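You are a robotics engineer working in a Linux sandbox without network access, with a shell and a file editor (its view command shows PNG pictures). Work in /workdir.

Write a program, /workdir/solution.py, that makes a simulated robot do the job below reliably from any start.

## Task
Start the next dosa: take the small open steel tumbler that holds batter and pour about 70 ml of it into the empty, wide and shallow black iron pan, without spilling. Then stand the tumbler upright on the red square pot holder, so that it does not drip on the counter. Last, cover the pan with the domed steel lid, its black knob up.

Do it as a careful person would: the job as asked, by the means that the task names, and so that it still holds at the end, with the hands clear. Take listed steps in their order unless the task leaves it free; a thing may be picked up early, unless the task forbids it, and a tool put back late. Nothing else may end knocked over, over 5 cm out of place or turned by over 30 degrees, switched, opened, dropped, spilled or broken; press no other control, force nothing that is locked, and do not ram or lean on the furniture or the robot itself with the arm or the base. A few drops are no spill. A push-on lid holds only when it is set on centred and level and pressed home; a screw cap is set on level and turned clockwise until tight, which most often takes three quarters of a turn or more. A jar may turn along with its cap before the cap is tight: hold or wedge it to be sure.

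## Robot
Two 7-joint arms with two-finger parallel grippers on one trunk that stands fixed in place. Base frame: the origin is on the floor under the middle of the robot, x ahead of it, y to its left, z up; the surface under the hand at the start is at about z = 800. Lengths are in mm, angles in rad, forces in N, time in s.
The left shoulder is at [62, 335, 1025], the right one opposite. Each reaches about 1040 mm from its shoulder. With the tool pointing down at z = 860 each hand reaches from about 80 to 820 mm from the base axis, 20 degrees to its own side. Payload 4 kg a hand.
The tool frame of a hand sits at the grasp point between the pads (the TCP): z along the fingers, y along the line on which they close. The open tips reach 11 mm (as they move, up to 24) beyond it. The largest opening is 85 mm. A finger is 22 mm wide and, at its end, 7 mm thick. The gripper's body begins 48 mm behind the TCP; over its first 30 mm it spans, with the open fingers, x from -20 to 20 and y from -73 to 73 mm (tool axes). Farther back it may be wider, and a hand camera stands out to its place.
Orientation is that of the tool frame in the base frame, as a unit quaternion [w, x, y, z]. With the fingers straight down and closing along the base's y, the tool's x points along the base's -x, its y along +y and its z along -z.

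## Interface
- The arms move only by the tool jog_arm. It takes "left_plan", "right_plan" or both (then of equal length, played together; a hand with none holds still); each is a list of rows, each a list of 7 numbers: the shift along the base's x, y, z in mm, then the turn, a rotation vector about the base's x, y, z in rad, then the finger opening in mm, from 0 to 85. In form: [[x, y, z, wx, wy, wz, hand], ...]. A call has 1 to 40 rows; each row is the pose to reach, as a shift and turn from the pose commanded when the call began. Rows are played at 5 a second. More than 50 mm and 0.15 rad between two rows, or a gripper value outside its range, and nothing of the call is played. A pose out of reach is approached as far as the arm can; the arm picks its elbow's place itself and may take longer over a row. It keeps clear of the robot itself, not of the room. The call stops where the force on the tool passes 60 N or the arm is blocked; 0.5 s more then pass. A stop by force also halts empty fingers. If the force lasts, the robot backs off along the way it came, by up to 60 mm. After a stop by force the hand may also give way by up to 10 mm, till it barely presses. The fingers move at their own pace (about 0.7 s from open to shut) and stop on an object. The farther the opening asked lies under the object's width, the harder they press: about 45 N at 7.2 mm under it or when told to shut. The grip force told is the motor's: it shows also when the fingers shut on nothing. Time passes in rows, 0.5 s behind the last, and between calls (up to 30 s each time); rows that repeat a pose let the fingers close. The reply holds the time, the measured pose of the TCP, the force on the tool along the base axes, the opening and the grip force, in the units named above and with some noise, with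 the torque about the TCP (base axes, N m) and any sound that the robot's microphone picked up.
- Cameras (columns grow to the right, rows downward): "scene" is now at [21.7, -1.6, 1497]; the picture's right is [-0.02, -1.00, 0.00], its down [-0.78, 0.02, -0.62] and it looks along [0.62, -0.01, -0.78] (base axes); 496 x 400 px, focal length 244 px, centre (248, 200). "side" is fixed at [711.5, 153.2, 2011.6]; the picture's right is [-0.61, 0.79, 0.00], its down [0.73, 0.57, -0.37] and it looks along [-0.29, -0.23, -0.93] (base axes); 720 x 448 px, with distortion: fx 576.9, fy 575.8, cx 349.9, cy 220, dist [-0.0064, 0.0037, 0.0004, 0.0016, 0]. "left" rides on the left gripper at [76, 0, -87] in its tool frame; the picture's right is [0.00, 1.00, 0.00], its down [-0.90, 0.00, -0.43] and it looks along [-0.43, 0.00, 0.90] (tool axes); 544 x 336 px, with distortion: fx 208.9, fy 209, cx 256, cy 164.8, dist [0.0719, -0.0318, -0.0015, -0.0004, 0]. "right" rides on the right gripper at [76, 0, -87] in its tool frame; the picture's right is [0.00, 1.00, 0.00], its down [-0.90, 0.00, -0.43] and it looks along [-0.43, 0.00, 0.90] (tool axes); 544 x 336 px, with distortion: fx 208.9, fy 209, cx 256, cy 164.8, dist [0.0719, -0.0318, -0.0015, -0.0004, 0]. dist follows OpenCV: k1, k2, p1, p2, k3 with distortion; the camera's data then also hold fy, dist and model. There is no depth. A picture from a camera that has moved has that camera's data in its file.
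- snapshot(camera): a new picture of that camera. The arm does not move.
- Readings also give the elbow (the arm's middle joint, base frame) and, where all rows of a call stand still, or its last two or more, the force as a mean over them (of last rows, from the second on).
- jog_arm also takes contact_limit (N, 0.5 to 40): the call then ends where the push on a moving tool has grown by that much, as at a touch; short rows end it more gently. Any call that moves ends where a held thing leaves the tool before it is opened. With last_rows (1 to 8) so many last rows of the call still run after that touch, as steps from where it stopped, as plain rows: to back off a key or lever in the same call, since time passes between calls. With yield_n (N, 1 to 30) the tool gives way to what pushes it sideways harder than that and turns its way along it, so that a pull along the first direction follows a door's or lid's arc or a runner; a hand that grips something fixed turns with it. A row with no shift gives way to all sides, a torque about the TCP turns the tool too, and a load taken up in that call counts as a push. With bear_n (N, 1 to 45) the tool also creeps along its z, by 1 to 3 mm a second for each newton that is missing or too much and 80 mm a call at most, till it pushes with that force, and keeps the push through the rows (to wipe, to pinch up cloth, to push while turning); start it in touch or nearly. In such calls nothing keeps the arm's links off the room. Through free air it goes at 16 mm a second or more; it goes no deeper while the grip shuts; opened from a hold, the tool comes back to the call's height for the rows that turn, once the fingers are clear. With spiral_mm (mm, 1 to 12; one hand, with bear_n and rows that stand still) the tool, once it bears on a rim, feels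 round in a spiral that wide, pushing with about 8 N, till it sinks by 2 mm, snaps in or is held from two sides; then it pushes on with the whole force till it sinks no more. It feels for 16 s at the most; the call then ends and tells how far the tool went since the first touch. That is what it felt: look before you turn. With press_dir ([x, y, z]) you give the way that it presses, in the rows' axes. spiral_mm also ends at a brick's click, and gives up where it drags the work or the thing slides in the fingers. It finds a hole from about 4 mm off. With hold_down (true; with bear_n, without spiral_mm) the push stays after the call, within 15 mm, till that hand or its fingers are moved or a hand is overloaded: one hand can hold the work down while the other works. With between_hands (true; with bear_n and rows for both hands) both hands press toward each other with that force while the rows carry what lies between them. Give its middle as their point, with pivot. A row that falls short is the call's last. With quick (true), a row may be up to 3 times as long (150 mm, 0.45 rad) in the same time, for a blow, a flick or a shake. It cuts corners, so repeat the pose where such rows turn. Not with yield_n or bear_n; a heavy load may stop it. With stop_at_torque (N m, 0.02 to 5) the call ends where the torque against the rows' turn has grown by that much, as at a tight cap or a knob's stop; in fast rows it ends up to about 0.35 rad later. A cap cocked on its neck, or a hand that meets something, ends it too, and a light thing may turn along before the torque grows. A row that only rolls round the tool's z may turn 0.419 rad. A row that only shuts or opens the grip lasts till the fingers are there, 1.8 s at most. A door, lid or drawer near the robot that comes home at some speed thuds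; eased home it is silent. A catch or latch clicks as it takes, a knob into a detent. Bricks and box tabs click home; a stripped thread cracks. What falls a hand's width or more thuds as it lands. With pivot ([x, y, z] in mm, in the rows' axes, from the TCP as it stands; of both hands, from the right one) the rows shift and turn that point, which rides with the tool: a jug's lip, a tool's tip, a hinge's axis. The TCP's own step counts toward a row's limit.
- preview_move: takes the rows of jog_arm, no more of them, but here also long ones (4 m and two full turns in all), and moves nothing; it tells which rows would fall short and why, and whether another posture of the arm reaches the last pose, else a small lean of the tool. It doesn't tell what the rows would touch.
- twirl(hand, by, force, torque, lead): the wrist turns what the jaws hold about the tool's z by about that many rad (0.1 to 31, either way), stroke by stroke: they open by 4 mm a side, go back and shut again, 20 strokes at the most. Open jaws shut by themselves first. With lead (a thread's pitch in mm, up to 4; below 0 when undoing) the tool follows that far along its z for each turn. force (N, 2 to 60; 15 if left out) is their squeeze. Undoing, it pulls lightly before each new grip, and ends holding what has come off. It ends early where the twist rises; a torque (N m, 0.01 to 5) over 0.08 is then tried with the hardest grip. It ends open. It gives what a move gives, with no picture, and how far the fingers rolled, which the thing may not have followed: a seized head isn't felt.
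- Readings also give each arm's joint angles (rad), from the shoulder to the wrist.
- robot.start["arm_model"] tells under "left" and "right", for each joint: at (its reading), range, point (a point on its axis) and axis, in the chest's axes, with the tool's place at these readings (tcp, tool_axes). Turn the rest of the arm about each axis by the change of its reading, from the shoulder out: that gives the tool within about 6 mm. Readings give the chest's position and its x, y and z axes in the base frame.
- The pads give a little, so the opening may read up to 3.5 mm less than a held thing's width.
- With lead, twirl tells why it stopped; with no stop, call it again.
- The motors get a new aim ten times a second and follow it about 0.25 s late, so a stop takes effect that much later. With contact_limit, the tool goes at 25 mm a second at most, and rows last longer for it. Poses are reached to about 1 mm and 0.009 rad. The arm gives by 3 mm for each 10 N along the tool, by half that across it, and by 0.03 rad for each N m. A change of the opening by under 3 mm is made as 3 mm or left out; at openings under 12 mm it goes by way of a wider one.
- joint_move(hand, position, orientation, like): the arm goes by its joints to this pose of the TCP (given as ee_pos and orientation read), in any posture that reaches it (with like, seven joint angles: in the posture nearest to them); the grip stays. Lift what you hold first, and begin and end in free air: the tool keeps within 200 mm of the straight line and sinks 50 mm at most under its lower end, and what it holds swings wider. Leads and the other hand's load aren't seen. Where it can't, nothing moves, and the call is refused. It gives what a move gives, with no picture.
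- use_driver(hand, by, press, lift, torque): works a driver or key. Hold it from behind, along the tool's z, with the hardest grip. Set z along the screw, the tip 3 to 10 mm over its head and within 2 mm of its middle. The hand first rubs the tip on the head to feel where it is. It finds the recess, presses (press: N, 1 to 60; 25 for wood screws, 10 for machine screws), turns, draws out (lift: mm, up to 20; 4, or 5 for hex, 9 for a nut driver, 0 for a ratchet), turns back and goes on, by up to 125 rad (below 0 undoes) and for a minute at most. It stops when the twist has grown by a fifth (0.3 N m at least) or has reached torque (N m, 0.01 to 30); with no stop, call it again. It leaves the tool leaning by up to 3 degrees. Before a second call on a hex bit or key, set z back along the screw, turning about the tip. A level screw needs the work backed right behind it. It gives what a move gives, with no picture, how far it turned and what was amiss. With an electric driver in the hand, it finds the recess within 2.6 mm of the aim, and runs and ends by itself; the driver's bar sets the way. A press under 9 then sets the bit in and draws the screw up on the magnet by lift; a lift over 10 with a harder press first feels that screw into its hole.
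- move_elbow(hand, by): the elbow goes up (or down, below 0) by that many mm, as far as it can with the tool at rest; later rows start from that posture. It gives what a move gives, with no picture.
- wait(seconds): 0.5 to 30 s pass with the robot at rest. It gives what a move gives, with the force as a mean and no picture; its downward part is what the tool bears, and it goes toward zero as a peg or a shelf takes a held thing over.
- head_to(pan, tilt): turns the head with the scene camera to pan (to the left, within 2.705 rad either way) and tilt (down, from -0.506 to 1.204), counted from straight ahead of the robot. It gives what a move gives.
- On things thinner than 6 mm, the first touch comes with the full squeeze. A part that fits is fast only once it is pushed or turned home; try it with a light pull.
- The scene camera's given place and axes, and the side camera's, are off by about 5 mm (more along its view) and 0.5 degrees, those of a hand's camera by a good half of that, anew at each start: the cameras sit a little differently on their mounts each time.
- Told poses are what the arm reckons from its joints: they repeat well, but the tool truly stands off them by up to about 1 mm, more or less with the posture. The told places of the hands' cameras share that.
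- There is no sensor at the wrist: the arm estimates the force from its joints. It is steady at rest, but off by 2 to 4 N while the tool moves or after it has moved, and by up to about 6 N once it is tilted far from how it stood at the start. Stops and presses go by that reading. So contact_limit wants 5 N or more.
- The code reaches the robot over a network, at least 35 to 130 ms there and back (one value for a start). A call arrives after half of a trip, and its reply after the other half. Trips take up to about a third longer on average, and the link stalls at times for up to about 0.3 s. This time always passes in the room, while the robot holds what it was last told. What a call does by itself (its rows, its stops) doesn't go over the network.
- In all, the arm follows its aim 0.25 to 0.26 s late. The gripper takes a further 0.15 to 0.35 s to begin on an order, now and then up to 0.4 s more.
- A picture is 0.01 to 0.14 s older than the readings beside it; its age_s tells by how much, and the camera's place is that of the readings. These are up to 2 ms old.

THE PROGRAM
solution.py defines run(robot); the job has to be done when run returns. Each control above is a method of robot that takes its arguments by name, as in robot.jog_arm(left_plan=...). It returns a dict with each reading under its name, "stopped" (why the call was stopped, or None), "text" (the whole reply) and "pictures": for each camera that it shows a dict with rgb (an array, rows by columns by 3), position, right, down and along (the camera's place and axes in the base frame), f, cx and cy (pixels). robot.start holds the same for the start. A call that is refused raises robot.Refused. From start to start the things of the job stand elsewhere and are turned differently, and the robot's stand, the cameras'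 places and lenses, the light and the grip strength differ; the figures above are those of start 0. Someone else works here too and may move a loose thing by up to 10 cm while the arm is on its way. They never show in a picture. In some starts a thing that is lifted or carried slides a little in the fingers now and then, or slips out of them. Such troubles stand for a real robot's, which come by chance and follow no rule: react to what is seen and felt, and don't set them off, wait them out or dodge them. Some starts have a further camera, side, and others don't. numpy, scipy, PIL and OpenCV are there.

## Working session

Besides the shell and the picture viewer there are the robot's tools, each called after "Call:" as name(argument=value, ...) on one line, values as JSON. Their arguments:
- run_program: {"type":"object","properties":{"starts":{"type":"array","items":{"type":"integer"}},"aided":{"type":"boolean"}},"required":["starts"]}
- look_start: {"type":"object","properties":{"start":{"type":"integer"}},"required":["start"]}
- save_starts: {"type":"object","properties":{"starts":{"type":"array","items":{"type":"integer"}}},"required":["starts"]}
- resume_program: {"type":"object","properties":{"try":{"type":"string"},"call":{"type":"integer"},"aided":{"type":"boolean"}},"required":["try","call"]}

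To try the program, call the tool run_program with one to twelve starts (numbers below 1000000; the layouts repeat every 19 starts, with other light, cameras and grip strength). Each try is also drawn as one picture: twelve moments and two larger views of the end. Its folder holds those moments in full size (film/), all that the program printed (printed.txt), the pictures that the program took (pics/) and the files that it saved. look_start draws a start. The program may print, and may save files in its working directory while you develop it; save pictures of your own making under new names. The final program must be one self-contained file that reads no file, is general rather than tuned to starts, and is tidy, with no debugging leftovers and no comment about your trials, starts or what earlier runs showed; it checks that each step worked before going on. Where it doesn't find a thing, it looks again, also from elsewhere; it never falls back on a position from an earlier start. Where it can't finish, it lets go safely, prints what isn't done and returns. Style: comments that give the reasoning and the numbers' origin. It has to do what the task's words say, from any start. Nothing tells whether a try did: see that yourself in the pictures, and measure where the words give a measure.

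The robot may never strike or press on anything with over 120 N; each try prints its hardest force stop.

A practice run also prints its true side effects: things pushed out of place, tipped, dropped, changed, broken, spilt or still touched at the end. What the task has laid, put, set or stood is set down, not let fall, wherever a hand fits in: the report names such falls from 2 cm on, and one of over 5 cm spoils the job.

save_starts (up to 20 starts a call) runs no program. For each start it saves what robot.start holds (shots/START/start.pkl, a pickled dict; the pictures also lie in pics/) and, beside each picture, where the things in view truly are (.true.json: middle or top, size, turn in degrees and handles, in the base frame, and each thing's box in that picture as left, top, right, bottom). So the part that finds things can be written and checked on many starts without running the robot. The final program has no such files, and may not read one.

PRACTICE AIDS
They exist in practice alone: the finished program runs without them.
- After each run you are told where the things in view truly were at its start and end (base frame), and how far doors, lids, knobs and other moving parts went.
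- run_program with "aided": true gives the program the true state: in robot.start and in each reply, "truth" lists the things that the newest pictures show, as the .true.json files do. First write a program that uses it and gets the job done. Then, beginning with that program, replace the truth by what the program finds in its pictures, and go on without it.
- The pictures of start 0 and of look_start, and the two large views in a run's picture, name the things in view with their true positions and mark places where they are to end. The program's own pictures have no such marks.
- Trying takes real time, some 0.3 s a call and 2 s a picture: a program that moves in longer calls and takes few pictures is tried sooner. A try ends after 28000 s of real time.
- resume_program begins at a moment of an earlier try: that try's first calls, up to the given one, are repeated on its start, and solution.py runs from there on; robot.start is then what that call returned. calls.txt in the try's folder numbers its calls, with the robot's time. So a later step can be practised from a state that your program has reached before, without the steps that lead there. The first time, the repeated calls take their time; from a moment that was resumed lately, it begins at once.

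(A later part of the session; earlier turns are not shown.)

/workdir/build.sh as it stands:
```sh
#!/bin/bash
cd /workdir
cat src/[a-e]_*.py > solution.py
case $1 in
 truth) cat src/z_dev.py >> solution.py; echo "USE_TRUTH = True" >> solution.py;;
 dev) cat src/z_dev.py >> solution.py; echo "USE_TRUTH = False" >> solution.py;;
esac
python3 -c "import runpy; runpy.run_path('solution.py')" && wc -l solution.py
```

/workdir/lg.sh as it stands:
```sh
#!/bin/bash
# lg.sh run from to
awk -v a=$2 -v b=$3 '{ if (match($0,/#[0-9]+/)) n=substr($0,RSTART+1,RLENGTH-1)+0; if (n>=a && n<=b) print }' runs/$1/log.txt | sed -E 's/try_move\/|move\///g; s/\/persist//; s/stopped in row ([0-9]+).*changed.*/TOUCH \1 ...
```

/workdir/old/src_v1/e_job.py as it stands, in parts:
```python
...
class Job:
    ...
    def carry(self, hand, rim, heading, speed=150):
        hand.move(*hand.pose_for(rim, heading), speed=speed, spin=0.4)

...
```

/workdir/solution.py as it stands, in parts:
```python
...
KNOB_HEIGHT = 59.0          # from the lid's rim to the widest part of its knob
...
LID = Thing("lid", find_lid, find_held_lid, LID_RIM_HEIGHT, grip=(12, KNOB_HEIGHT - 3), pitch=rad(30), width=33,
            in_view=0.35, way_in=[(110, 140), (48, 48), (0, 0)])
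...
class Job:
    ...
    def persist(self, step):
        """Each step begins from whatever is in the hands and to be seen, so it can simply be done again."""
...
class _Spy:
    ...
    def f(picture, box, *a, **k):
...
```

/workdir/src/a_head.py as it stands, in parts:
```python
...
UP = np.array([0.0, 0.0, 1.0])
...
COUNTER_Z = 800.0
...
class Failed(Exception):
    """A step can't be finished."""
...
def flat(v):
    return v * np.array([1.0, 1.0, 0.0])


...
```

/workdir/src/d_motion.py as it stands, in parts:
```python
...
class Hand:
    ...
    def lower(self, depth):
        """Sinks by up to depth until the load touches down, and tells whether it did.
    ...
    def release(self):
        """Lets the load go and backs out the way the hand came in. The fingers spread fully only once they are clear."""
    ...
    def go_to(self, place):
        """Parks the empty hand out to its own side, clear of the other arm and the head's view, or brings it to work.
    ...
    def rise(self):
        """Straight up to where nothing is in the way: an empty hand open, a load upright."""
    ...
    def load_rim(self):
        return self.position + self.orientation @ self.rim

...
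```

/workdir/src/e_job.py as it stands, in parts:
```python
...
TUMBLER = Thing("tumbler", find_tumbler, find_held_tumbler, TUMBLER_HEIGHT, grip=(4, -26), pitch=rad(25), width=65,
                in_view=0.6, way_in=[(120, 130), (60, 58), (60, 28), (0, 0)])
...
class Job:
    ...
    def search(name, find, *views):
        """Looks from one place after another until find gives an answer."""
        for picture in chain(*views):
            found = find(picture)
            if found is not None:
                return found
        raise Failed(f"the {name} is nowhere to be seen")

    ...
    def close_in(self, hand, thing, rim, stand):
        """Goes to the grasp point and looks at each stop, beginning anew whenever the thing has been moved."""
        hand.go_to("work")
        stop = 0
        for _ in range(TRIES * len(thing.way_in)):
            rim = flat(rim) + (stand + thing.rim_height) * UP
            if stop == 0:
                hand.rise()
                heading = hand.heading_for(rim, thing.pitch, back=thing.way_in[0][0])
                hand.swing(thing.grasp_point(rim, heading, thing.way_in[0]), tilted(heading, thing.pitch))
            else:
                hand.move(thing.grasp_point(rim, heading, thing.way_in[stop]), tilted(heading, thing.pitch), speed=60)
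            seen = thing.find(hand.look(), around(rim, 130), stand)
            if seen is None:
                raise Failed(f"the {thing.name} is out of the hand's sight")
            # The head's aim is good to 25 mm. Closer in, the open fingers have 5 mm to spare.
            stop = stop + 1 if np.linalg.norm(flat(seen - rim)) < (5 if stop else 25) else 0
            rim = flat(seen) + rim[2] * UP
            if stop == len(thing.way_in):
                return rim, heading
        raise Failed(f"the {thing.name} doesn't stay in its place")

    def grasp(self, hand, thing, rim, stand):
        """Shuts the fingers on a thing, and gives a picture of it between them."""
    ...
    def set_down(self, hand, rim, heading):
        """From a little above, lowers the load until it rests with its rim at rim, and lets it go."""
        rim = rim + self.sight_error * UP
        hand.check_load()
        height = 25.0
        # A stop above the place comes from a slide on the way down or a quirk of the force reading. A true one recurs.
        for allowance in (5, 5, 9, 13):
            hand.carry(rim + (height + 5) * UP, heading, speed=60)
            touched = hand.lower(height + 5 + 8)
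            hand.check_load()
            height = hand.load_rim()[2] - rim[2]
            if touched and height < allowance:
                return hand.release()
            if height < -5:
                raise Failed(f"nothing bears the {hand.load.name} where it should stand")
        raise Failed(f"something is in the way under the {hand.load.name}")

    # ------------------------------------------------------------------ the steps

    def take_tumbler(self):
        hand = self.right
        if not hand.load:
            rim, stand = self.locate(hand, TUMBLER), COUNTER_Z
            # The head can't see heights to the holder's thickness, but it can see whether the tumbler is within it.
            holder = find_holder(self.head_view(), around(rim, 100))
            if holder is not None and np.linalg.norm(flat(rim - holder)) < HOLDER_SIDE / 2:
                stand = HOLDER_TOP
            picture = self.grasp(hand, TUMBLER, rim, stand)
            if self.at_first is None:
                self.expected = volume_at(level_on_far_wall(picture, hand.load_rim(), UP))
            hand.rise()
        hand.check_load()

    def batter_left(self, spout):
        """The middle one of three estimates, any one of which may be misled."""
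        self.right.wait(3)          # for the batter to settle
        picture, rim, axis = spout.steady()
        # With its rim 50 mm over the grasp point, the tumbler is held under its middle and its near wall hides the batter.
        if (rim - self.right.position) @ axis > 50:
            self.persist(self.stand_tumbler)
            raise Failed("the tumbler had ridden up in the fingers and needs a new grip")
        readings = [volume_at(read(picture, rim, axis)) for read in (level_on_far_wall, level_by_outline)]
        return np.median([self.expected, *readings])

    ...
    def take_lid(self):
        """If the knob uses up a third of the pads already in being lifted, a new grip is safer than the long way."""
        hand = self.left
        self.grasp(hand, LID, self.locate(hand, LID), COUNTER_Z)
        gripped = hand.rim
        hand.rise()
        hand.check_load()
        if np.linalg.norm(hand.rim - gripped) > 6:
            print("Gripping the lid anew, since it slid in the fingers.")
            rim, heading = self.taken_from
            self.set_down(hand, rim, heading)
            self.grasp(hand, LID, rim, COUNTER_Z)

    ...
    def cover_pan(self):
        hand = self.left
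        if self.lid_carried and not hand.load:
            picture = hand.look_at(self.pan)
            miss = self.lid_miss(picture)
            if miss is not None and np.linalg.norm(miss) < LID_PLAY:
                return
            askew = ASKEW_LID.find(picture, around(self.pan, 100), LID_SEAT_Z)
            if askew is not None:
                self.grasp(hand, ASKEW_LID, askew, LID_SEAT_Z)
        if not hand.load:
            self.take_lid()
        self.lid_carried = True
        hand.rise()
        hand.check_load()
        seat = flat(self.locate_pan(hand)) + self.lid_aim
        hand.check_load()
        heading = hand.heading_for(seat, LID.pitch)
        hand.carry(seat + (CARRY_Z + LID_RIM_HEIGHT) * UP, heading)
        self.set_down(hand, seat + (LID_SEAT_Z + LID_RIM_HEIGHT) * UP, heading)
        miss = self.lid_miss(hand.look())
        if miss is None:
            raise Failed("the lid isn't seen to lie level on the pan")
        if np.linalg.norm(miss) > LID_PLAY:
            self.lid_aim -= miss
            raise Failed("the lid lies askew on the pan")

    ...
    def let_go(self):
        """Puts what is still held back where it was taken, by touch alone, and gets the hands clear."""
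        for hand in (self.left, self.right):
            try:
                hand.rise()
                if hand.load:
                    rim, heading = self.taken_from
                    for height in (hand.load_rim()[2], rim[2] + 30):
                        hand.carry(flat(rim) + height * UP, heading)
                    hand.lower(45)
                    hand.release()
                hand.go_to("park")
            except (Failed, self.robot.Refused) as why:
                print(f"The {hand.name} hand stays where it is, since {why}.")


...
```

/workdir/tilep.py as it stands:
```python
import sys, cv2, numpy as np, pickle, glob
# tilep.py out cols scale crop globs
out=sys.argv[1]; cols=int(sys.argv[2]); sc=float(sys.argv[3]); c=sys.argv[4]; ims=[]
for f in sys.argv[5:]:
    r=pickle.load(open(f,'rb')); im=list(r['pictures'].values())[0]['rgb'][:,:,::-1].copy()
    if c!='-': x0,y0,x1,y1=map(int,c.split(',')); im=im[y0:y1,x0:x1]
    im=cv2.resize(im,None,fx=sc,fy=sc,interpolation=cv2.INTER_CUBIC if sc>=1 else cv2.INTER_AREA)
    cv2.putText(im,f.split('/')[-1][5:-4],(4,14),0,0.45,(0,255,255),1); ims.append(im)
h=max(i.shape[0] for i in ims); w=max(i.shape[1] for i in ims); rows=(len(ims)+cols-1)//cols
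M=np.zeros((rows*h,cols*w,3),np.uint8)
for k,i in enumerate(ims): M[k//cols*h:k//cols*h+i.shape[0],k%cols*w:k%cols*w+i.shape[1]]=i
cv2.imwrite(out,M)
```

```bash
cd /workdir && ./lg.sh 018_start32 97 106 q | cut -c1-200; for s in 34 35; do echo == $s; ./lg.sh 018_start$s 14 150 | grep -E "held|level|pour \[|Trying|Poured|lower " | awk '/^held/{k=$2 $3 $4; split($0,a,"["); split(a[2],b," "); if (p=="" || (b[1]-p>1.5||p-b[1]>1.5)) print; p=b[1]; next} {print}'; done
```

```text
MOVED #97 steel pan lid [321.0, -197.0, 832.0] [317.0, -197.0, 832.0]
#97 t181 l grip/grasp/take_lid/cover_pan [ 318 -185  858] q [ 0.9  0.8  0.2  2.1  1.1 -1.1 -0.3] ez 1316 gap 33.7  
#98 true in hand [-16.6   0.   23.7] tilt 0
find steel pan lid [-3.6 -0.7  2.6]
#99 t183 l follow/carry/rise [ 318 -185  932] q [ 0.9  0.6  0.2  2.1  1.2 -1.  -0.5] ez 1369 gap 5.5 stopped in row 7 (left hand): the held thing left the tool; the comma
EVENT #99 stopped in row 7 (left hand): the held thing left the tool; the commanded pose is now the measured one []
Trying again, since the lid slipped out of the fingers.
#100 t185 l grip/rise/run [ 318 -185  932] q [ 0.9  0.6  0.2  2.1  1.2 -1.  -0.5] ez 1369 gap 85.1  
#101 t187 l follow/rise [ 318 -185 1110] q [ 0.9  0.3  0.3  1.9  1.7 -0.8 -1.3] ez 1432 gap 85.1  
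Trying again, since it found no way there; nothing moved.
#102 t194 l go_to/locate/take_lid/cover_pan [ 502  242 1215] q [ 1.  -0.4  0.9  1.9 -0.3  0.6  0.7] ez 1419 gap 85.1  
#103 t199 l go_to/locate/take_lid/cover_pan [ 345  618 1315] q [-0.9 -0.2 -0.   1.4 -0.   1.2  0. ] ez 1437 gap 85.1  
find steel pan lid [-2.9  2.5  9.5]
#106 t206 l go_to/close_in/grasp/take_lid [ 502  241 1215] q [ 1.  -0.4  0.9  1.9 -0.3  0.7  0.7] ez 1419 gap 85.1  
== 34
#15 t41 r grip/grasp/take_tumbler/pour [349 104 870]  gap 65.6  
level_on_far_wall 117.4 ml
held [32.4 -0.6 -4.9] [-3.2 -0. ] share 0.95 rim z 1105.0
#23 t58 r follow/approach/pour [ 769 -125 1068]  gap 62.0  
#24 t59 r follow/approach/pour [ 769 -126 1043]  gap 62.0  
held [43.4 -0.7 -5. ] [-6.4 -0. ] share 1.00 rim z 1085.5
held [55.9 -0.4 -3.1] [-9.5 -0. ] share 0.98 rim z 962.1
lower 38.0 went 34.7 True
held [61.2 -0.6 -2.8] [-9.5 -0. ] share 1.00 rim z 907.8
Trying again, since the tumbler had ridden up in the fingers and needs a new grip.
#47 t98 r go_to/locate/take_tumbler/pour [ 502 -242 1215]  gap 85.2  
#48 t104 r go_to/locate/take_tumbler/pour [ 345 -618 1315]  gap 85.2  
#53 t115 r close_in/grasp/take_tumbler/pour [ 399  254 1011]  gap 85.2  
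#61 t126 r grip/grasp/take_tumbler/pour [460 365 880]  gap 64.4  
level_on_far_wall 121.6 ml
held [26.1 -0.6 -6. ] [-0.3 -0.1] share 0.88 rim z 1100.6
#67 t142 r follow/approach/pour [ 766 -125 1073]  gap 62.4  
#68 t143 r follow/approach/pour [ 766 -125 1048]  gap 62.4  
held [39.9 -0.6 -5.5] [-4.4 -0.1] share 1.00 rim z 1087.2
lower 38.0 went 33.6 True
held [45.5 -0.7 -4.8] [-6.  -0.1] share 1.00 rim z 907.5
Trying again, since the tumbler had ridden up in the fingers and needs a new grip.
#91 t182 r go_to/locate/take_tumbler/pour [ 502 -242 1215]  gap 85.2  
#92 t187 r go_to/locate/take_tumbler/pour [ 345 -618 1314]  gap 85.2  
#97 t198 r close_in/grasp/take_tumbler/pour [ 396  254 1010]  gap 85.2  
#105 t209 r grip/grasp/take_tumbler/pour [461 369 881]  gap 64.8  
level_on_far_wall 121.6 ml
held [24.9 -0.5 -6.3] [0.3 0. ] share 0.88 rim z 1099.7
#111 t224 r follow/approach/pour [ 766 -124 1075]  gap 64.4  
#112 t225 r follow/approach/pour [ 767 -125 1049]  gap 64.4  
held [27.6 -0.5 -7. ] [0.3 0. ] share 1.00 rim z 1076.9
level_on_far_wall 112.5 ml
level_by_outline 117.0 ml
pour [54.9 69.1]
#118 t235 r follow/steady/pour [ 765 -132 1047]  gap 64.4  
#121 t245 r follow/steady/pour [ 767 -124 1037]  gap 64.4  
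#123 t246 r follow/steady/pour [ 766 -123 1036]  gap 64.4  
#125 t247 r follow/steady/pour [ 766 -123 1036]  gap 64.4  
#127 t248 r follow/steady/pour [ 767 -124 1036]  gap 64.4  
#129 t250 r follow/steady/pour [ 767 -123 1036]  gap 64.4  
#131 t251 r follow/steady/pour [ 767 -123 1037]  gap 64.4  
held [29.  -0.5 -6.9] [0.3 0. ] share 0.86 rim z 1076.6
level_on_far_wall 52.3 ml
level_by_outline 54.1 ml
pour [69.9 71. ]
#138 t267 r follow/steady/pour [ 765 -127 1035]  gap 64.0  
#141 t271 r follow/steady/pour [ 766 -125 1037]  gap 64.0  
#143 t273 r follow/steady/pour [ 766 -124 1037]  gap 64.0  
#145 t274 r follow/steady/pour [ 766 -124 1036]  gap 64.0  
#147 t275 r follow/steady/pour [ 766 -124 1037]  gap 64.0  
#149 t276 r follow/steady/pour [ 765 -124 1038]  gap 64.0  
== 35
#15 t42 r grip/grasp/take_tumbler/pour [288 -11 870]  gap 65.2  
level_on_far_wall 112.5 ml
held [29.4 -1.3 -5. ] [-2.4 -0. ] share 0.92 rim z 1104.4
#23 t58 r follow/approach/pour [ 767 -126 1070]  gap 62.8  
#24 t60 r follow/approach/pour [ 765 -125 1046]  gap 62.8  
held [35.8 -2.  -4.7] [-4.4 -0. ] share 1.00 rim z 1080.1
level_on_far_wall 115.3 ml
level_by_outline 114.0 ml
pour [55.7 69.9]
held [40.  -0.4 -5.7] [-4.4 -0. ] share 0.99 rim z 1065.2
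#30 t70 r follow/steady/pour [ 762 -140 1040]  gap 62.5  
#33 t79 r follow/steady/pour [ 762 -133 1036]  gap 62.5  
#35 t81 r follow/steady/pour [ 763 -135 1034]  gap 62.5  
#37 t82 r follow/steady/pour [ 762 -133 1035]  gap 62.5  
#39 t84 r follow/steady/pour [ 763 -133 1035]  gap 62.5  
#41 t85 r follow/steady/pour [ 763 -134 1035]  gap 62.5  
#43 t86 r follow/steady/pour [ 762 -134 1036]  gap 62.5  
held [47.1 -1.8 -5.3] [-4.4 -0. ] share 0.93 rim z 1081.6
lower 38.0 went 29.3 True
Trying again, since the tumbler had ridden up in the fingers and needs a new grip.
#66 t130 r go_to/locate/take_tumbler/pour [ 502 -242 1215]  gap 85.2  
#67 t136 r go_to/locate/take_tumbler/pour [ 345 -618 1315]  gap 85.2  
#72 t148 r close_in/grasp/take_tumbler/pour [ 374  201 1010]  gap 85.2  
#80 t158 r grip/grasp/take_tumbler/pour [432 306 881]  gap 64.8  
held [30.2 -1.9 -5.2] [ 0.1 -0.2] share 0.88 rim z 1105.2
#86 t172 r follow/approach/pour [ 767 -125 1070]  gap 63.5  
#87 t174 r follow/approach/pour [ 766 -126 1044]  gap 63.5  
level_on_far_wall 53.5 ml
level_by_outline 58.3 ml
pour [69.9 72.6]
#93 t185 r follow/steady/pour [ 766 -127 1037]  gap 63.5  
#96 t190 r follow/steady/pour [ 766 -122 1040]  gap 63.5  
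#98 t191 r follow/steady/pour [ 767 -122 1040]  gap 63.5  
#100 t192 r follow/steady/pour [ 768 -122 1040]  gap 63.5  
#102 t194 r follow/steady/pour [ 766 -122 1041]  gap 63.5  
#104 t195 r follow/steady/pour [ 768 -123 1040]  gap 63.5  
#106 t196 r follow/steady/pour [ 767 -122 1040]  gap 63.5  
held [32.9 -1.9 -5.7] [ 0.1 -0.2] share 0.88 rim z 1078.2
level_on_far_wall 38.0 ml
level_by_outline 42.0 ml
Poured about 72 ml.
held [39.7 -1.8 -6. ] [-2.  -0.2] share 0.97 rim z 957.6
lower 38.0 went 29.4 True
held [-44.4  -2.3  39.6] [ 0.  -0.1] share 0.57 rim z 1005.6
held [-46.9  -5.9  40.4] [0.5 3.6] share 0.57 rim z 1034.3
```

```bash
cd /workdir && grep -n "" runs/017_start23/calls.txt | sed -n '84,92p' | cut -c1-60; ./lg.sh 017_start23 84 91; ./lg.sh 018_start27 84 91 | grep locate; ./build.sh dev; cat >> solution.py <<'EOF'
LID.grip = (8, KNOB_HEIGHT + 3)
def _run(robot):
    job = Job(robot)
    job.left.place = job.right.place = "park"
    job.pan = np.array([779, -79, 965.0])
    job.persist(job.cover_pan)
EOF
```

```text
84:84 148.7 s snapshot
85:85 150.7 s jog_arm
86:86 156.2 s joint_move
87:87 161.8 s joint_move
88:88 162.9 s head_to
89:89 162.9 s snapshot
90:90 169.4 s joint_move
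91:91 173.5 s joint_move
92:92 173.7 s snapshot
#85 t151 r follow/rise [ 348  308 1110]  gap 84.0  
#86 t156 r go_to/locate/take_lid/cover_pan [ 502 -241 1215]  gap 84.0  
#87 t162 r go_to/locate/take_lid/cover_pan [ 344 -618 1315]  gap 84.0  
find steel pan lid [ 6.7 -2.9  5.7]
#90 t169 l go_to/close_in/grasp/take_lid [ 502  242 1214]  gap 85.2  
#91 t174 l close_in/grasp/take_lid/cover_pan [ 303 -182  998]  gap 85.2  
find steel pan lid [-0.3 -2.8 -2.6]
#86 t158 r go_to/locate/take_lid/cover_pan [ 502 -242 1214]  gap 83.9  
#87 t164 r go_to/locate/take_lid/cover_pan [ 344 -618 1315]  gap 83.9  
1088 solution.py
```

Call:
resume_program(try="017_start23", call=87, aided=true)

```text
start 23: the program ran to its end; ended at 249 s after 43 calls; force stops 0; side effects: none; picture: runs/019_start23/film.png
truly, at the start (base frame, mm): steel tumbler middle [416.0, -30.0, 848.0], turned -70.0 degrees; iron dosa pan middle [779.0, -79.0, 954.0], turned -101.0 degrees; pot holder middle [399.0, 425.0, 806.0], turned -121.0 degrees; steel pan lid middle [349.0, -290.0, 832.0], turned 179.0 degrees; right burner knob middle [588.0, -75.0, 881.0], turned to 0.0 degrees (shut 0.0, open 170.0); dinner plate middle [650.0, 128.0, 922.0], turned -90.0 degrees; ragi dosa middle [651.0, 131.0, 916.0], its own corners [[620.0, 221.0, 917.0], [557.0, 120.0, 911.0], [661.0, 37.0, 914.0], [745.0, 132.0, 916.0]], 100% lying open
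truly, at the end (base frame, mm): steel tumbler middle [397.0, 420.0, 859.0], turned -88.0 degrees; iron dosa pan middle [779.0, -80.0, 954.0], turned -101.0 degrees; pot holder middle [399.0, 423.0, 806.0], turned -121.0 degrees; steel pan lid middle [780.0, -80.0, 993.0], turned -146.0 degrees; low pan support middle [778.0, -74.0, 925.0], turned -45.0 degrees; drip tray middle [778.0, -74.0, 905.0], turned -70.0 degrees; dinner plate middle [650.0, 128.0, 922.0], turned -90.0 degrees; ragi dosa middle [651.0, 131.0, 916.0], its own corners [[620.0, 221.0, 917.0], [557.0, 120.0, 911.0], [661.0, 37.0, 914.0], [745.0, 132.0, 916.0]], 100% lying open; right burner knob middle [588.0, -75.0, 881.0], turned to 0.0 degrees (shut 0.0, open 170.0); square trivet middle [841.0, 160.0, 945.0], turned -94.0 degrees; tall pan support middle [852.0, 157.0, 927.0], turned -47.0 degrees; burner head middle [852.0, 157.0, 913.0], turned -90.0 degrees; drip tray middle [852.0, 157.0, 905.0], turned -70.0 degrees; wooden spatula middle [686.0, -294.0, 869.0], turned -178.0 degrees; lid middle [721.0, -363.0, 940.0], turned -72.0 degrees; steel oil bowl middle [688.0, -266.0, 831.0], turned -90.0 degrees
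truly, parts that move: right burner knob turns from 0 (shut) to 170 (open) degrees: 0 at the start, 0 to 0 on the way, 0 at the end; left pot cupboard door turns from 0 (shut) to 108 (open) degrees: 0 at the start, 0 to 0 on the way, 0 at the end; left burner knob turns from 0 (shut) to 170 (open) degrees: 0 at the start, 0 to 0 on the way, 0 at the end; right pot cupboard door turns from 0 (shut) to 108 (open) degrees: 0 at the start, 0 to 0 on the way, 0 at the end
EVENT #12 stopped in row 7 (left hand): the held thing left the tool; the commanded pose is now the measured one []
Trying again, since the lid slipped out of the fingers.
```

Call:
resume_program(try="018_start32", call=87, aided=true)

```text
start 32: the program ran to its end; ended at 291 s after 60 calls; force stops 0; side effects: none; picture: runs/020_start32/film.png
truly, at the start (base frame, mm): steel tumbler middle [280.0, 201.0, 848.0], turned -127.0 degrees; iron dosa pan middle [779.0, -79.0, 954.0], turned -101.0 degrees; pot holder middle [361.0, 373.0, 806.0], turned -4.0 degrees; steel pan lid middle [321.0, -197.0, 832.0], turned 16.0 degrees; dinner plate middle [650.0, 128.0, 922.0], turned -90.0 degrees; ragi dosa middle [651.0, 131.0, 916.0], its own corners [[620.0, 221.0, 917.0], [557.0, 120.0, 911.0], [661.0, 37.0, 914.0], [745.0, 132.0, 916.0]], 100% lying open; right burner knob middle [588.0, -75.0, 881.0], turned to 0.0 degrees (shut 0.0, open 170.0); left burner knob middle [588.0, 383.0, 881.0], turned to 0.0 degrees (shut 0.0, open 170.0)
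truly, at the end (base frame, mm): steel tumbler middle [366.0, 367.0, 859.0], turned -163.0 degrees; iron dosa pan middle [779.0, -79.0, 954.0], turned -101.0 degrees; pot holder middle [361.0, 373.0, 806.0], turned -4.0 degrees; steel pan lid middle [779.0, -79.0, 993.0], turned 83.0 degrees; low pan support middle [778.0, -74.0, 925.0], turned -45.0 degrees; drip tray middle [778.0, -74.0, 905.0], turned -70.0 degrees; dinner plate middle [650.0, 128.0, 922.0], turned -90.0 degrees; ragi dosa middle [651.0, 131.0, 916.0], its own corners [[620.0, 221.0, 917.0], [557.0, 120.0, 911.0], [661.0, 37.0, 914.0], [745.0, 132.0, 916.0]], 100% lying open; right burner knob middle [588.0, -75.0, 881.0], turned to 0.0 degrees (shut 0.0, open 170.0); square trivet middle [841.0, 160.0, 945.0], turned -94.0 degrees; tall pan support middle [852.0, 157.0, 927.0], turned -47.0 degrees; burner head middle [852.0, 157.0, 913.0], turned -90.0 degrees; drip tray middle [852.0, 157.0, 905.0], turned -70.0 degrees; wooden spatula middle [686.0, -294.0, 869.0], turned -178.0 degrees; lid middle [721.0, -363.0, 940.0], turned -72.0 degrees; steel oil bowl middle [688.0, -266.0, 831.0], turned -90.0 degrees
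truly, parts that move: right burner knob turns from 0 (shut) to 170 (open) degrees: 0 at the start, 0 to 0 on the way, 0 at the end; left burner knob turns from 0 (shut) to 170 (open) degrees: 0 at the start, 0 to 0 on the way, 0 at the end; left pot cupboard door turns from 0 (shut) to 108 (open) degrees: 0 at the start, 0 to 0 on the way, 0 at the end; right pot cupboard door turns from 0 (shut) to 108 (open) degrees: 0 at the start, 0 to 0 on the way, 0 at the end
2.0] [317.0, -197.0, 832.0]
EVENT #12 stopped in row 7 (left hand): the held thing left the tool; the commanded pose is now the measured one []
Trying again, since the lid slipped out of the fingers.
Trying again, since it found no way there; nothing moved.
EVENT #28 stopped in row 5 (left hand): the held thing left the tool; the commanded pose is now the measured one []
Trying again, since the lid slipped out of the fingers.
MOVED #42 steel pan lid [315.0, -198.0, 832.0] [311.0, -199.0, 832.0]
```

```bash
cd /workdir && tail -8 solution.py && grep -n "ASKEW\|put_back\|TRIES" src/*.py && ./lg.sh 020_start32 12 20 q | cut -c1-190
```

```text
    print("".join(l for l in open("log.txt") if l[:5] in ("MOVED", "EVENT", "Tryin", "Stopp", "Done:", "Poure", "Gripp", "The l", "The r"))[-500:])
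USE_TRUTH = False
LID.grip = (8, KNOB_HEIGHT + 3)
def _run(robot):
    job = Job(robot)
    job.left.place = job.right.place = "park"
    job.pan = np.array([779, -79, 965.0])
    job.persist(job.cover_pan)
src/e_job.py:11:TRIES = 6
src/e_job.py:41:ASKEW_LID = replace(LID, find=find_lid_by_knob, grip=(10, KNOB_HEIGHT + 2))
src/e_job.py:154:        for _ in range(TRIES * len(thing.way_in)):
src/e_job.py:238:        for _ in range(TRIES):
src/e_job.py:299:            askew = ASKEW_LID.find(picture, around(self.pan, 100), LID_SEAT_Z)
src/e_job.py:301:                self.grasp(hand, ASKEW_LID, askew, LID_SEAT_Z)
src/e_job.py:336:        for tries_left in reversed(range(TRIES)):
src/z_dev.py:52:ASKEW_LID.find = _logged(find_lid_by_knob, "steel pan lid", 0)
#12 t182 l follow/carry/rise [ 317 -189  937] q [ 1.3  0.7  0.8  2.1  1.2 -1.2 -0.7] ez 1342 gap 0.0 stopped in row 7 (left hand): the held thing left the tool; the comma
EVENT #12 stopped in row 7 (left hand): the held thing left the tool; the commanded pose is now the measured one []
Trying again, since the lid slipped out of the fingers.
#13 t184 l grip/rise/_run [ 317 -189  937] q [ 1.3  0.7  0.8  2.1  1.2 -1.2 -0.7] ez 1343 gap 85.1  
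#14 t186 l follow/rise [ 317 -189 1111] q [ 1.4  0.3  0.9  1.9  1.6 -1.1 -1.3] ez 1421 gap 85.1  
Trying again, since it found no way there; nothing moved.
#15 t194 l go_to/locate/take_lid/cover_pan [ 502  241 1215] q [ 1.  -0.4  0.9  1.9 -0.3  0.6  0.7] ez 1419 gap 85.1  
#16 t199 l go_to/locate/take_lid/cover_pan [ 344  618 1315] q [-0.9 -0.2 -0.   1.4 -0.   1.2  0. ] ez 1437 gap 85.1  
find steel pan lid [-3.2  2.3  9.4]
#19 t206 l go_to/close_in/grasp/take_lid [ 502  241 1215] q [ 1.  -0.4  0.9  1.9 -0.3  0.6  0.7] ez 1419 gap 85.1  
#20 t213 l close_in/grasp/take_lid/cover_pan [ 324  -78 1004] q [ 1.2  0.5  1.   2.2  1.5 -1.3 -0.7] ez 1397 gap 85.1  
find steel pan lid [-4.  -0.3  4.3]
```

```bash
cd /workdir && python3 - <<'EOF'
s=open('src/e_job.py').read()
s=s.replace("TRIES = 6","TRIES = 8")
s=s.replace('''    # ------------------------------------------------------------------ the steps
''','''    def carry_back(self, hand):
        """Brings the load to 45 mm over the place where it was taken."""
        rim, heading = self.taken_from
        hand.rise()
        for height in (hand.load_rim()[2], rim[2] + 45):
            hand.carry(flat(rim) + height * UP, heading)

    def put_back(self, hand):
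        self.carry_back(hand)
        self.set_down(hand, *self.taken_from)

    # ------------------------------------------------------------------ the steps
''')
s=s.replace('''            self.persist(self.stand_tumbler)
            raise Failed("the tumbler had ridden up''','''            if self.at_first is None:
                self.put_back(self.right)
            else:               # once poured from, it would drip on the counter
                self.persist(self.stand_tumbler)
            raise Failed("the tumbler had ridden up''')
s=s.replace('''            rim, heading = self.taken_from
            self.set_down(hand, rim, heading)
            self.grasp(hand, LID, rim, COUNTER_Z)''','''            self.put_back(hand)
            self.grasp(hand, LID, self.taken_from[0], COUNTER_Z)''')
old=s[s.index('                hand.rise()\n                if hand.load:\n                    rim, heading = self.taken_from'):s.index('                    hand.release()\n                hand.go_to("park")')]
s=s.replace(old,'''                if hand.load:
                    self.carry_back(hand)
                    hand.lower(60)
''')
s=s.replace('''            self.lid_aim -= miss
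''','''            self.lid_aim -= miss / 2        # only half, as the miss may have been chance
''')
open('src/e_job.py','w').write(s)
EOF
sed -n '/def let_go/,/^def run/p' src/e_job.py; ./build.sh dev
```

```text
    def let_go(self):
        """Puts what is still held back where it was taken, by touch alone, and gets the hands clear."""
        for hand in (self.left, self.right):
            try:
                if hand.load:
                    self.carry_back(hand)
                    hand.lower(60)
                    hand.release()
                hand.go_to("park")
            except (Failed, self.robot.Refused) as why:
                print(f"The {hand.name} hand stays where it is, since {why}.")


def run(robot):
1098 solution.py
```

Call:
run_program(starts=[34], aided=true)

```text
start 34: the program ran to its end; ended at 223 s after 118 calls; force stops 0; side effects: none; picture: runs/021_start34/film.png
truly, at the start (base frame, mm): steel tumbler middle [350.0, 107.0, 848.0], turned 154.0 degrees; iron dosa pan middle [779.0, -79.0, 954.0], turned -101.0 degrees; pot holder middle [447.0, 381.0, 806.0], turned 85.0 degrees; steel pan lid middle [307.0, -167.0, 832.0], turned 70.0 degrees; right burner knob middle [588.0, -75.0, 881.0], turned to 0.0 degrees (shut 0.0, open 170.0); dinner plate middle [650.0, 128.0, 922.0], turned -90.0 degrees; ragi dosa middle [651.0, 131.0, 916.0], its own corners [[620.0, 221.0, 917.0], [557.0, 120.0, 911.0], [661.0, 37.0, 914.0], [745.0, 132.0, 916.0]], 100% lying open; left burner knob middle [588.0, 383.0, 881.0], turned to 0.0 degrees (shut 0.0, open 170.0)
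truly, at the end (base frame, mm): steel tumbler middle [464.0, 371.0, 858.0], turned 112.0 degrees; iron dosa pan middle [779.0, -79.0, 954.0], turned -101.0 degrees; pot holder middle [448.0, 382.0, 806.0], turned 85.0 degrees; steel pan lid middle [783.0, -80.0, 993.0], turned 138.0 degrees; lid middle [690.0, -495.0, 1079.0], turned 180.0 degrees
truly, parts that move: right burner knob turns from 0 (shut) to 170 (open) degrees: 0 at the start, 0 to 0 on the way, 0 at the end; left burner knob turns from 0 (shut) to 170 (open) degrees: 0 at the start, 0 to 0 on the way, 0 at the end; middle burner knob turns from 0 (shut) to 170 (open) degrees: 0 at the start, 0 to 0 on the way, 0 at the end; left pot cupboard door turns from 0 (shut) to 108 (open) degrees: 0 at the start, 0 to 0 on the way, 0 at the end
Poured about 70 ml.
Done: the batter is poured, the tumbler stands on the pot holder and the pan is covered.
```

```bash
cd /workdir && cat > t26.py <<'EOF'
import re,glob
# level readings against how high the rim sat over the grasp point
for d in sorted(glob.glob('runs/01[3578]_start*')):
    L=open(d+'/log.txt').read().split('\n'); h=None; out=[]
    for i,l in enumerate(L):
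        m=re.search(r'held \[ *([-\d.]+)',l)
        if m: h=float(m.group(1))
        m=re.search(r'level_by_outline ([\d.]+)',l)
        if m: out.append('h%.0f %s/%s'%(h,re.search(r'wall ([\d.]+)',L[i-1]).group(1),m.group(1)))
    if any(float(o[1:3])>34 for o in out): print(d[5:],' | '.join(out))
EOF
python3 t26.py; ls runs/018_start35 | sed -n '18,30p'; python3 tilep.py viz/high.png 3 2 160,60,360,260 runs/018_start35/snap_026* runs/018_start35/snap_04[5-7]* runs/018_start34/snap_026* runs/018_start35/snap_089* runs/018_start34/snap_03[5-8]*right*
```

```text
015_start18 h31 128.6/126.0 | h31 64.6/67.1 | h36 54.8/59.1
018_start31 h31 134.3/120.1 | h31 56.0/62.9 | h45 48.7/55.4
018_start35 h36 115.3/114.0 | h30 53.5/58.3 | h33 38.0/42.0
snap_029_right_check_load-check_load.pkl
snap_032_right_check_load-check_load.pkl
snap_034_right_check_load-check_load.pkl
snap_036_right_check_load-check_load.pkl
snap_038_right_check_load-check_load.pkl
snap_040_right_check_load-check_load.pkl
snap_042_right_check_load-check_load.pkl
snap_046_right_check_load-check_load.pkl
snap_049_right_check_load-check_load.pkl
snap_051_scene_stand_tumbler-persist.pkl
snap_053_scene_stand_tumbler-persist.pkl
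snap_055_scene_stand_tumbler-persist.pkl
snap_056_right_check_load-check_load.pkl
```

```bash
cd /workdir && ./lg.sh 018_start31 14 70 | grep -E "level|pour \[[0-9. ]+\]$|Poured|held" | uniq | awk '/^held/{split($0,a,"["); split(a[2],b," "); if (p=="" || (b[1]-p>1.5||p-b[1]>1.5)) print; p=b[1]; next} {print}'; ls runs/018_start31 | grep right_check | tail -8 | tr '\n' ' '; python3 tilep.py viz/high.png 3 2 160,40,360,240 runs/018_start31/snap_026* runs/018_start31/snap_04[4-6]* runs/018_start31/snap_06[4-6]* runs/018_start35/snap_026* runs/018_start35/snap_046* runs/018_start34/snap_026*
```

```text
level_on_far_wall 118.1 ml
held [30.   1.7 -4.7] [-4.3 -0. ] share 0.86 rim z 1101.3
level_on_far_wall 134.3 ml
level_by_outline 120.1 ml
pour [54.1 68.4]
level_on_far_wall 56.0 ml
level_by_outline 62.9 ml
pour [68.4 70.9]
held [41.   3.1 -7.3] [-3.3 -0. ] share 0.88 rim z 1053.6
held [44.8  1.7 -7.8] [-3.3 -0. ] share 0.91 rim z 1078.9
level_on_far_wall 48.7 ml
level_by_outline 55.4 ml
Poured about 70 ml.
snap_056_right_check_load-check_load.pkl snap_058_right_check_load-check_load.pkl snap_060_right_check_load-check_load.pkl snap_062_right_check_load-check_load.pkl snap_066_right_check_load-check_load.pkl snap_069_right_check_load-check_load.pkl snap_076_right_check_load-check_load.pkl snap_079_right_check_load-check_load.pkl 
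```

View /workdir/viz/high.png

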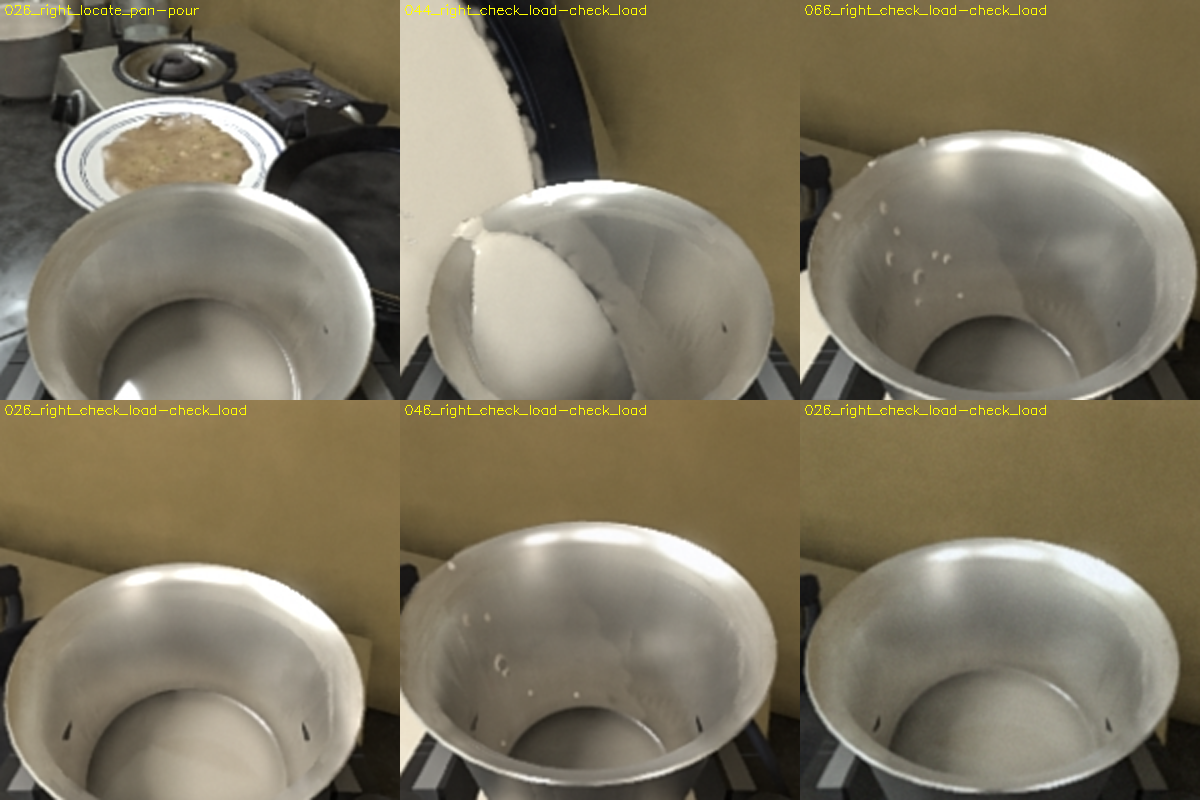

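```bash
cd /workdir && python3 - <<'EOF'
s=open('src/e_job.py').read()
old=s[s.index('        # With its rim 50 mm over'):s.index('            if self.at_first is None:\n                self.put_back')]
s=s.replace(old,'''        # With the rim over 52 mm above the grasp point, the near wall begins to hide the batter.
        # Before the first pour there has to be room left for a slide.
        if self.right.rim @ self.right.axis > (42 if self.at_first is None else 52):
''')
open('src/e_job.py','w').write(s)
EOF
./build.sh dev; cat >> solution.py <<'EOF'
# fault injection
def _shifted(f, shifts):
    shifts = list(shifts)
    def g(*a, **k):
        c = f(*a, **k)
        if c is not None and shifts:
            c = c + np.array([*shifts.pop(0), 0]); print("   shifted", c)
        return c
    return g
TUMBLER.find = _shifted(TUMBLER.find, [(-50, 70), (-45, 60)])
LID.find = _shifted(LID.find, [(70, 60), (60, 60)])
_fh = find_holder; _nh = [0]
def find_holder(picture, box):
    c = _fh(picture, box)
    if c is not None and sys._getframe(1).f_code.co_name == "<lambda>" and not _nh[0]:
        _nh[0] = 1; c = c + [60, -60, 0]
    return c
_init = Job.__init__
def _i(s, r):
    _init(s, r); s.lid_aim = np.array([-16.0, 9.0, 0])
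Job.__init__ = _i
_bl = Job.batter_left; _nb = [0]
def _b(s, spout):
    if not _nb[0]:
        _nb[0] = 1; s.put_back(s.right); raise Failed("of a test")
    return _bl(s, spout)
Job.batter_left = _b
_gr = Job.grasp; _ng = [0]
def _g(s, hand, thing, *a):
    p = _gr(s, hand, thing, *a)
    if thing is LID and not _ng[0]: _ng[0] = 1; hand.rim = hand.rim + [6.5, 0, -3]
    return p
Job.grasp = _g
EOF
```

```text
1099 solution.py
```

Call:
run_program(starts=[37,47], aided=true)

```text
start 37: the program ran to its end; ended at 396 s after 198 calls; force stops 0; side effects: none; picture: runs/022_start37/film.png
truly, at the start (base frame, mm): steel tumbler middle [381.0, 135.0, 848.0], turned 179.0 degrees; iron dosa pan middle [779.0, -29.0, 954.0], turned -101.0 degrees; pot holder middle [294.0, 296.0, 806.0], turned 10.0 degrees; steel pan lid middle [296.0, -257.0, 832.0], turned -8.0 degrees; right burner knob middle [588.0, -25.0, 881.0], turned to 0.0 degrees (shut 0.0, open 170.0); dinner plate middle [650.0, 178.0, 922.0], turned -90.0 degrees; ragi dosa middle [651.0, 181.0, 916.0], its own corners [[620.0, 271.0, 917.0], [558.0, 170.0, 911.0], [661.0, 87.0, 914.0], [745.0, 182.0, 916.0]], 100% lying open; tongs middle [515.0, -325.0, 815.0], turned -87.0 degrees; oil spoon middle [565.0, -250.0, 807.0], turned 82.0 degrees
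truly, at the end (base frame, mm): steel tumbler middle [293.0, 276.0, 858.0], turned 172.0 degrees; iron dosa pan middle [779.0, -29.0, 954.0], turned -101.0 degrees; pot holder middle [295.0, 297.0, 806.0], turned 10.0 degrees; steel pan lid middle [767.0, -24.0, 994.0], turned 55.0 degrees
truly, parts that move: right burner knob turns from 0 (shut) to 170 (open) degrees: 0 at the start, 0 to 0 on the way, 0 at the end; middle burner knob turns from 0 (shut) to 170 (open) degrees: 0 at the start, 0 to 0 on the way, 0 at the end; left burner knob turns from 0 (shut) to 170 (open) degrees: 0 at the start, 0 to 0 on the way, 0 at the end; left pot cupboard door turns from 0 (shut) to 108 (open) degrees: 0 at the start, 0 to 0 on the way, 0 at the end; right pot cupboard door turns from 0 (shut) to 108 (open) degrees: 0 at the start, 0 to 0 on the way, 0 at the end
Trying again, since the tumbler is out of the hand's sight.
Trying again, since of a test.
Poured about 71 ml.
Trying again, since the pot holder has been moved.
Trying again, since the lid is out of the hand's sight.
Gripping the lid anew, since it slid in the fingers.
Done: the batter is poured, the tumbler stands on the pot holder and the pan is covered.

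start 47: the program ran to its end; ended at 370 s after 189 calls; force stops 0; side effects: none; picture: runs/022_start47/film.png
truly, at the start (base frame, mm): steel tumbler middle [346.0, -61.0, 848.0], turned 20.0 degrees; iron dosa pan middle [829.0, -79.0, 954.0], turned -101.0 degrees; pot holder middle [352.0, 203.0, 806.0], turned 175.0 degrees; steel pan lid middle [356.0, -272.0, 832.0], turned -175.0 degrees; middle burner knob middle [638.0, 157.0, 881.0], turned to 0.0 degrees (shut 0.0, open 170.0)
truly, at the end (base frame, mm): steel tumbler middle [348.0, 225.0, 858.0], turned 9.0 degrees; iron dosa pan middle [829.0, -79.0, 954.0], turned -101.0 degrees; pot holder middle [352.0, 203.0, 806.0], turned 175.0 degrees; steel pan lid middle [818.0, -71.0, 994.0], turned -127.0 degrees
truly, parts that move: middle burner knob turns from 0 (shut) to 170 (open) degrees: 0 at the start, 0 to 0 on the way, 0 at the end; right burner knob turns from 0 (shut) to 170 (open) degrees: 0 at the start, 0 to 0 on the way, 0 at the end; left pot cupboard door turns from 0 (shut) to 108 (open) degrees: 0 at the start, 0 to 0 on the way, 0 at the end; left burner knob turns from 0 (shut) to 170 (open) degrees: 0 at the start, 0 to 0 on the way, 0 at the end; right pot cupboard door turns from 0 (shut) to 108 (open) degrees: 0 at the start, 0 to 0 on the way, 0 at the end
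Trying again, since of a test.
Poured about 70 ml.
Trying again, since the pot holder has been moved.
Gripping the lid anew, since it slid in the fingers.
MOVED #165 steel pan lid [357.0, -273.0, 832.0] [360.0, -272.0, 832.0]
Trying again, since the lid lies askew on the pan.
Done: the batter is poured, the tumbler stands on the pot holder and the pan is covered.
```

```bash
cd /workdir && ./lg.sh 022_start37 180 195 | grep -vE "follow|go_to"; echo; ./lg.sh 022_start47 170 195 | grep -vE "follow|go_to"; ls runs/022_start37 runs/022_start47 | grep -E "left_cover"; python3 tilep.py viz/seat.png 3 1.6 110,70,400,310 runs/022_start37/snap_*left_cover* runs/022_start47/snap_*left_cover*
```

```text
#180 true in hand [-17.7   1.   20.6] tilt 0
find steel pan lid [ 3.6 -4.3 -2.2]
#182 true in hand [-17.7   0.9  20.8] tilt 0
held [-43.   -1.8  40.4] [ 0.2 -0.4] share 0.60 rim z 1007.3
#184 true in hand [-19.9   0.3  20.7] tilt 0
find iron dosa pan [ 4.6 -3.6 -3.3]
#185 true in hand [-19.5   0.8  21.5] tilt 0
held [-45.3  -1.1  41. ] [ 0.2 -0.4] share 0.57 rim z 1034.9
#187 true in hand [-25.2   3.3  22.2] tilt 7
held [-49.6   5.1  42.1] [ 1.2 -6.7] share 0.63 rim z 1002.9
#189 t378 l lower/_l/set_down/cover_pan [ 759  -21 1029]  gap 33.3 TOUCH 23
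lower 38.0 went 25.7 True
#190 true in hand [-25.2   3.9  20.5] tilt 2
held [-51.    5.1  39.2] [-2.  -6.5] share 0.61 rim z 965.3
#191 t380 l grip/release/set_down/cover_pan [ 758  -21 1030]  gap 53.2  
find steel pan lid [5.4 3.9 8.6]
lid miss [ 1.   3.4 14.7] share 0.58 true [array([-12.,   5.,  40.])] [9]

#170 true in hand [-17.    0.1  24. ] tilt 0
find iron dosa pan [ 3.2  2.4 -4.6]
#171 true in hand [-16.1   0.1  23.5] tilt 0
held [-42.8  -1.1  39.7] [ 0.  -0.3] share 0.60 rim z 1036.8
#173 true in hand [-16.9   0.3  24. ] tilt 0
held [-43.   -1.   40.1] [ 0.  -0.3] share 0.65 rim z 1006.3
#175 t347 l lower/_l/set_down/cover_pan [ 804  -63 1024]  gap 33.3 TOUCH 21
lower 38.0 went 25.5 True
#176 true in hand [-17.1   0.1  22.6] tilt 2
held [-44.  -1.  38.] [-2. -0.] share 0.65 rim z 967.1
#178 t350 l lower/_l/set_down/cover_pan [ 805  -62 1023]  gap 33.3 TOUCH 8
lower 18.7 went 5.7 True
#179 true in hand [-17.6  -0.3  22.4] tilt 3
held [-45.3  -1.4  35.9] [-5.1  0.4] share 0.66 rim z 966.2
#180 t352 l grip/release/set_down/cover_pan [ 805  -62 1024]  gap 53.6  
find steel pan lid [-6.1  9.3 15. ]
lid miss [-2.7  0.9 18.7] share 0.44 true [array([-11.,   8.,  40.])] [9]
Trying again, since the lid lies askew on the pan.
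#184 t360 l look_at/cover_pan/run [ 700   -6 1149]  gap 85.1  
find steel pan lid [-2.3  9.4 12.2]
lid miss [-3.5  3.5 19.3] share 0.52 true [array([-11.,   8.,  40.])] [9]
find pot holder [-3.5 16.1 -0.5]
find steel tumbler [-8.6  2.2  7.2]
find pot holder [-3.2 16.  -0.5]
Done: the batter is poured, the tumbler stands on the pot holder and the pan is covered.
snap_194_left_cover_pan-persist.pkl
snap_183_left_cover_pan-persist.pkl
snap_185_left_cover_pan-persist.pkl
```

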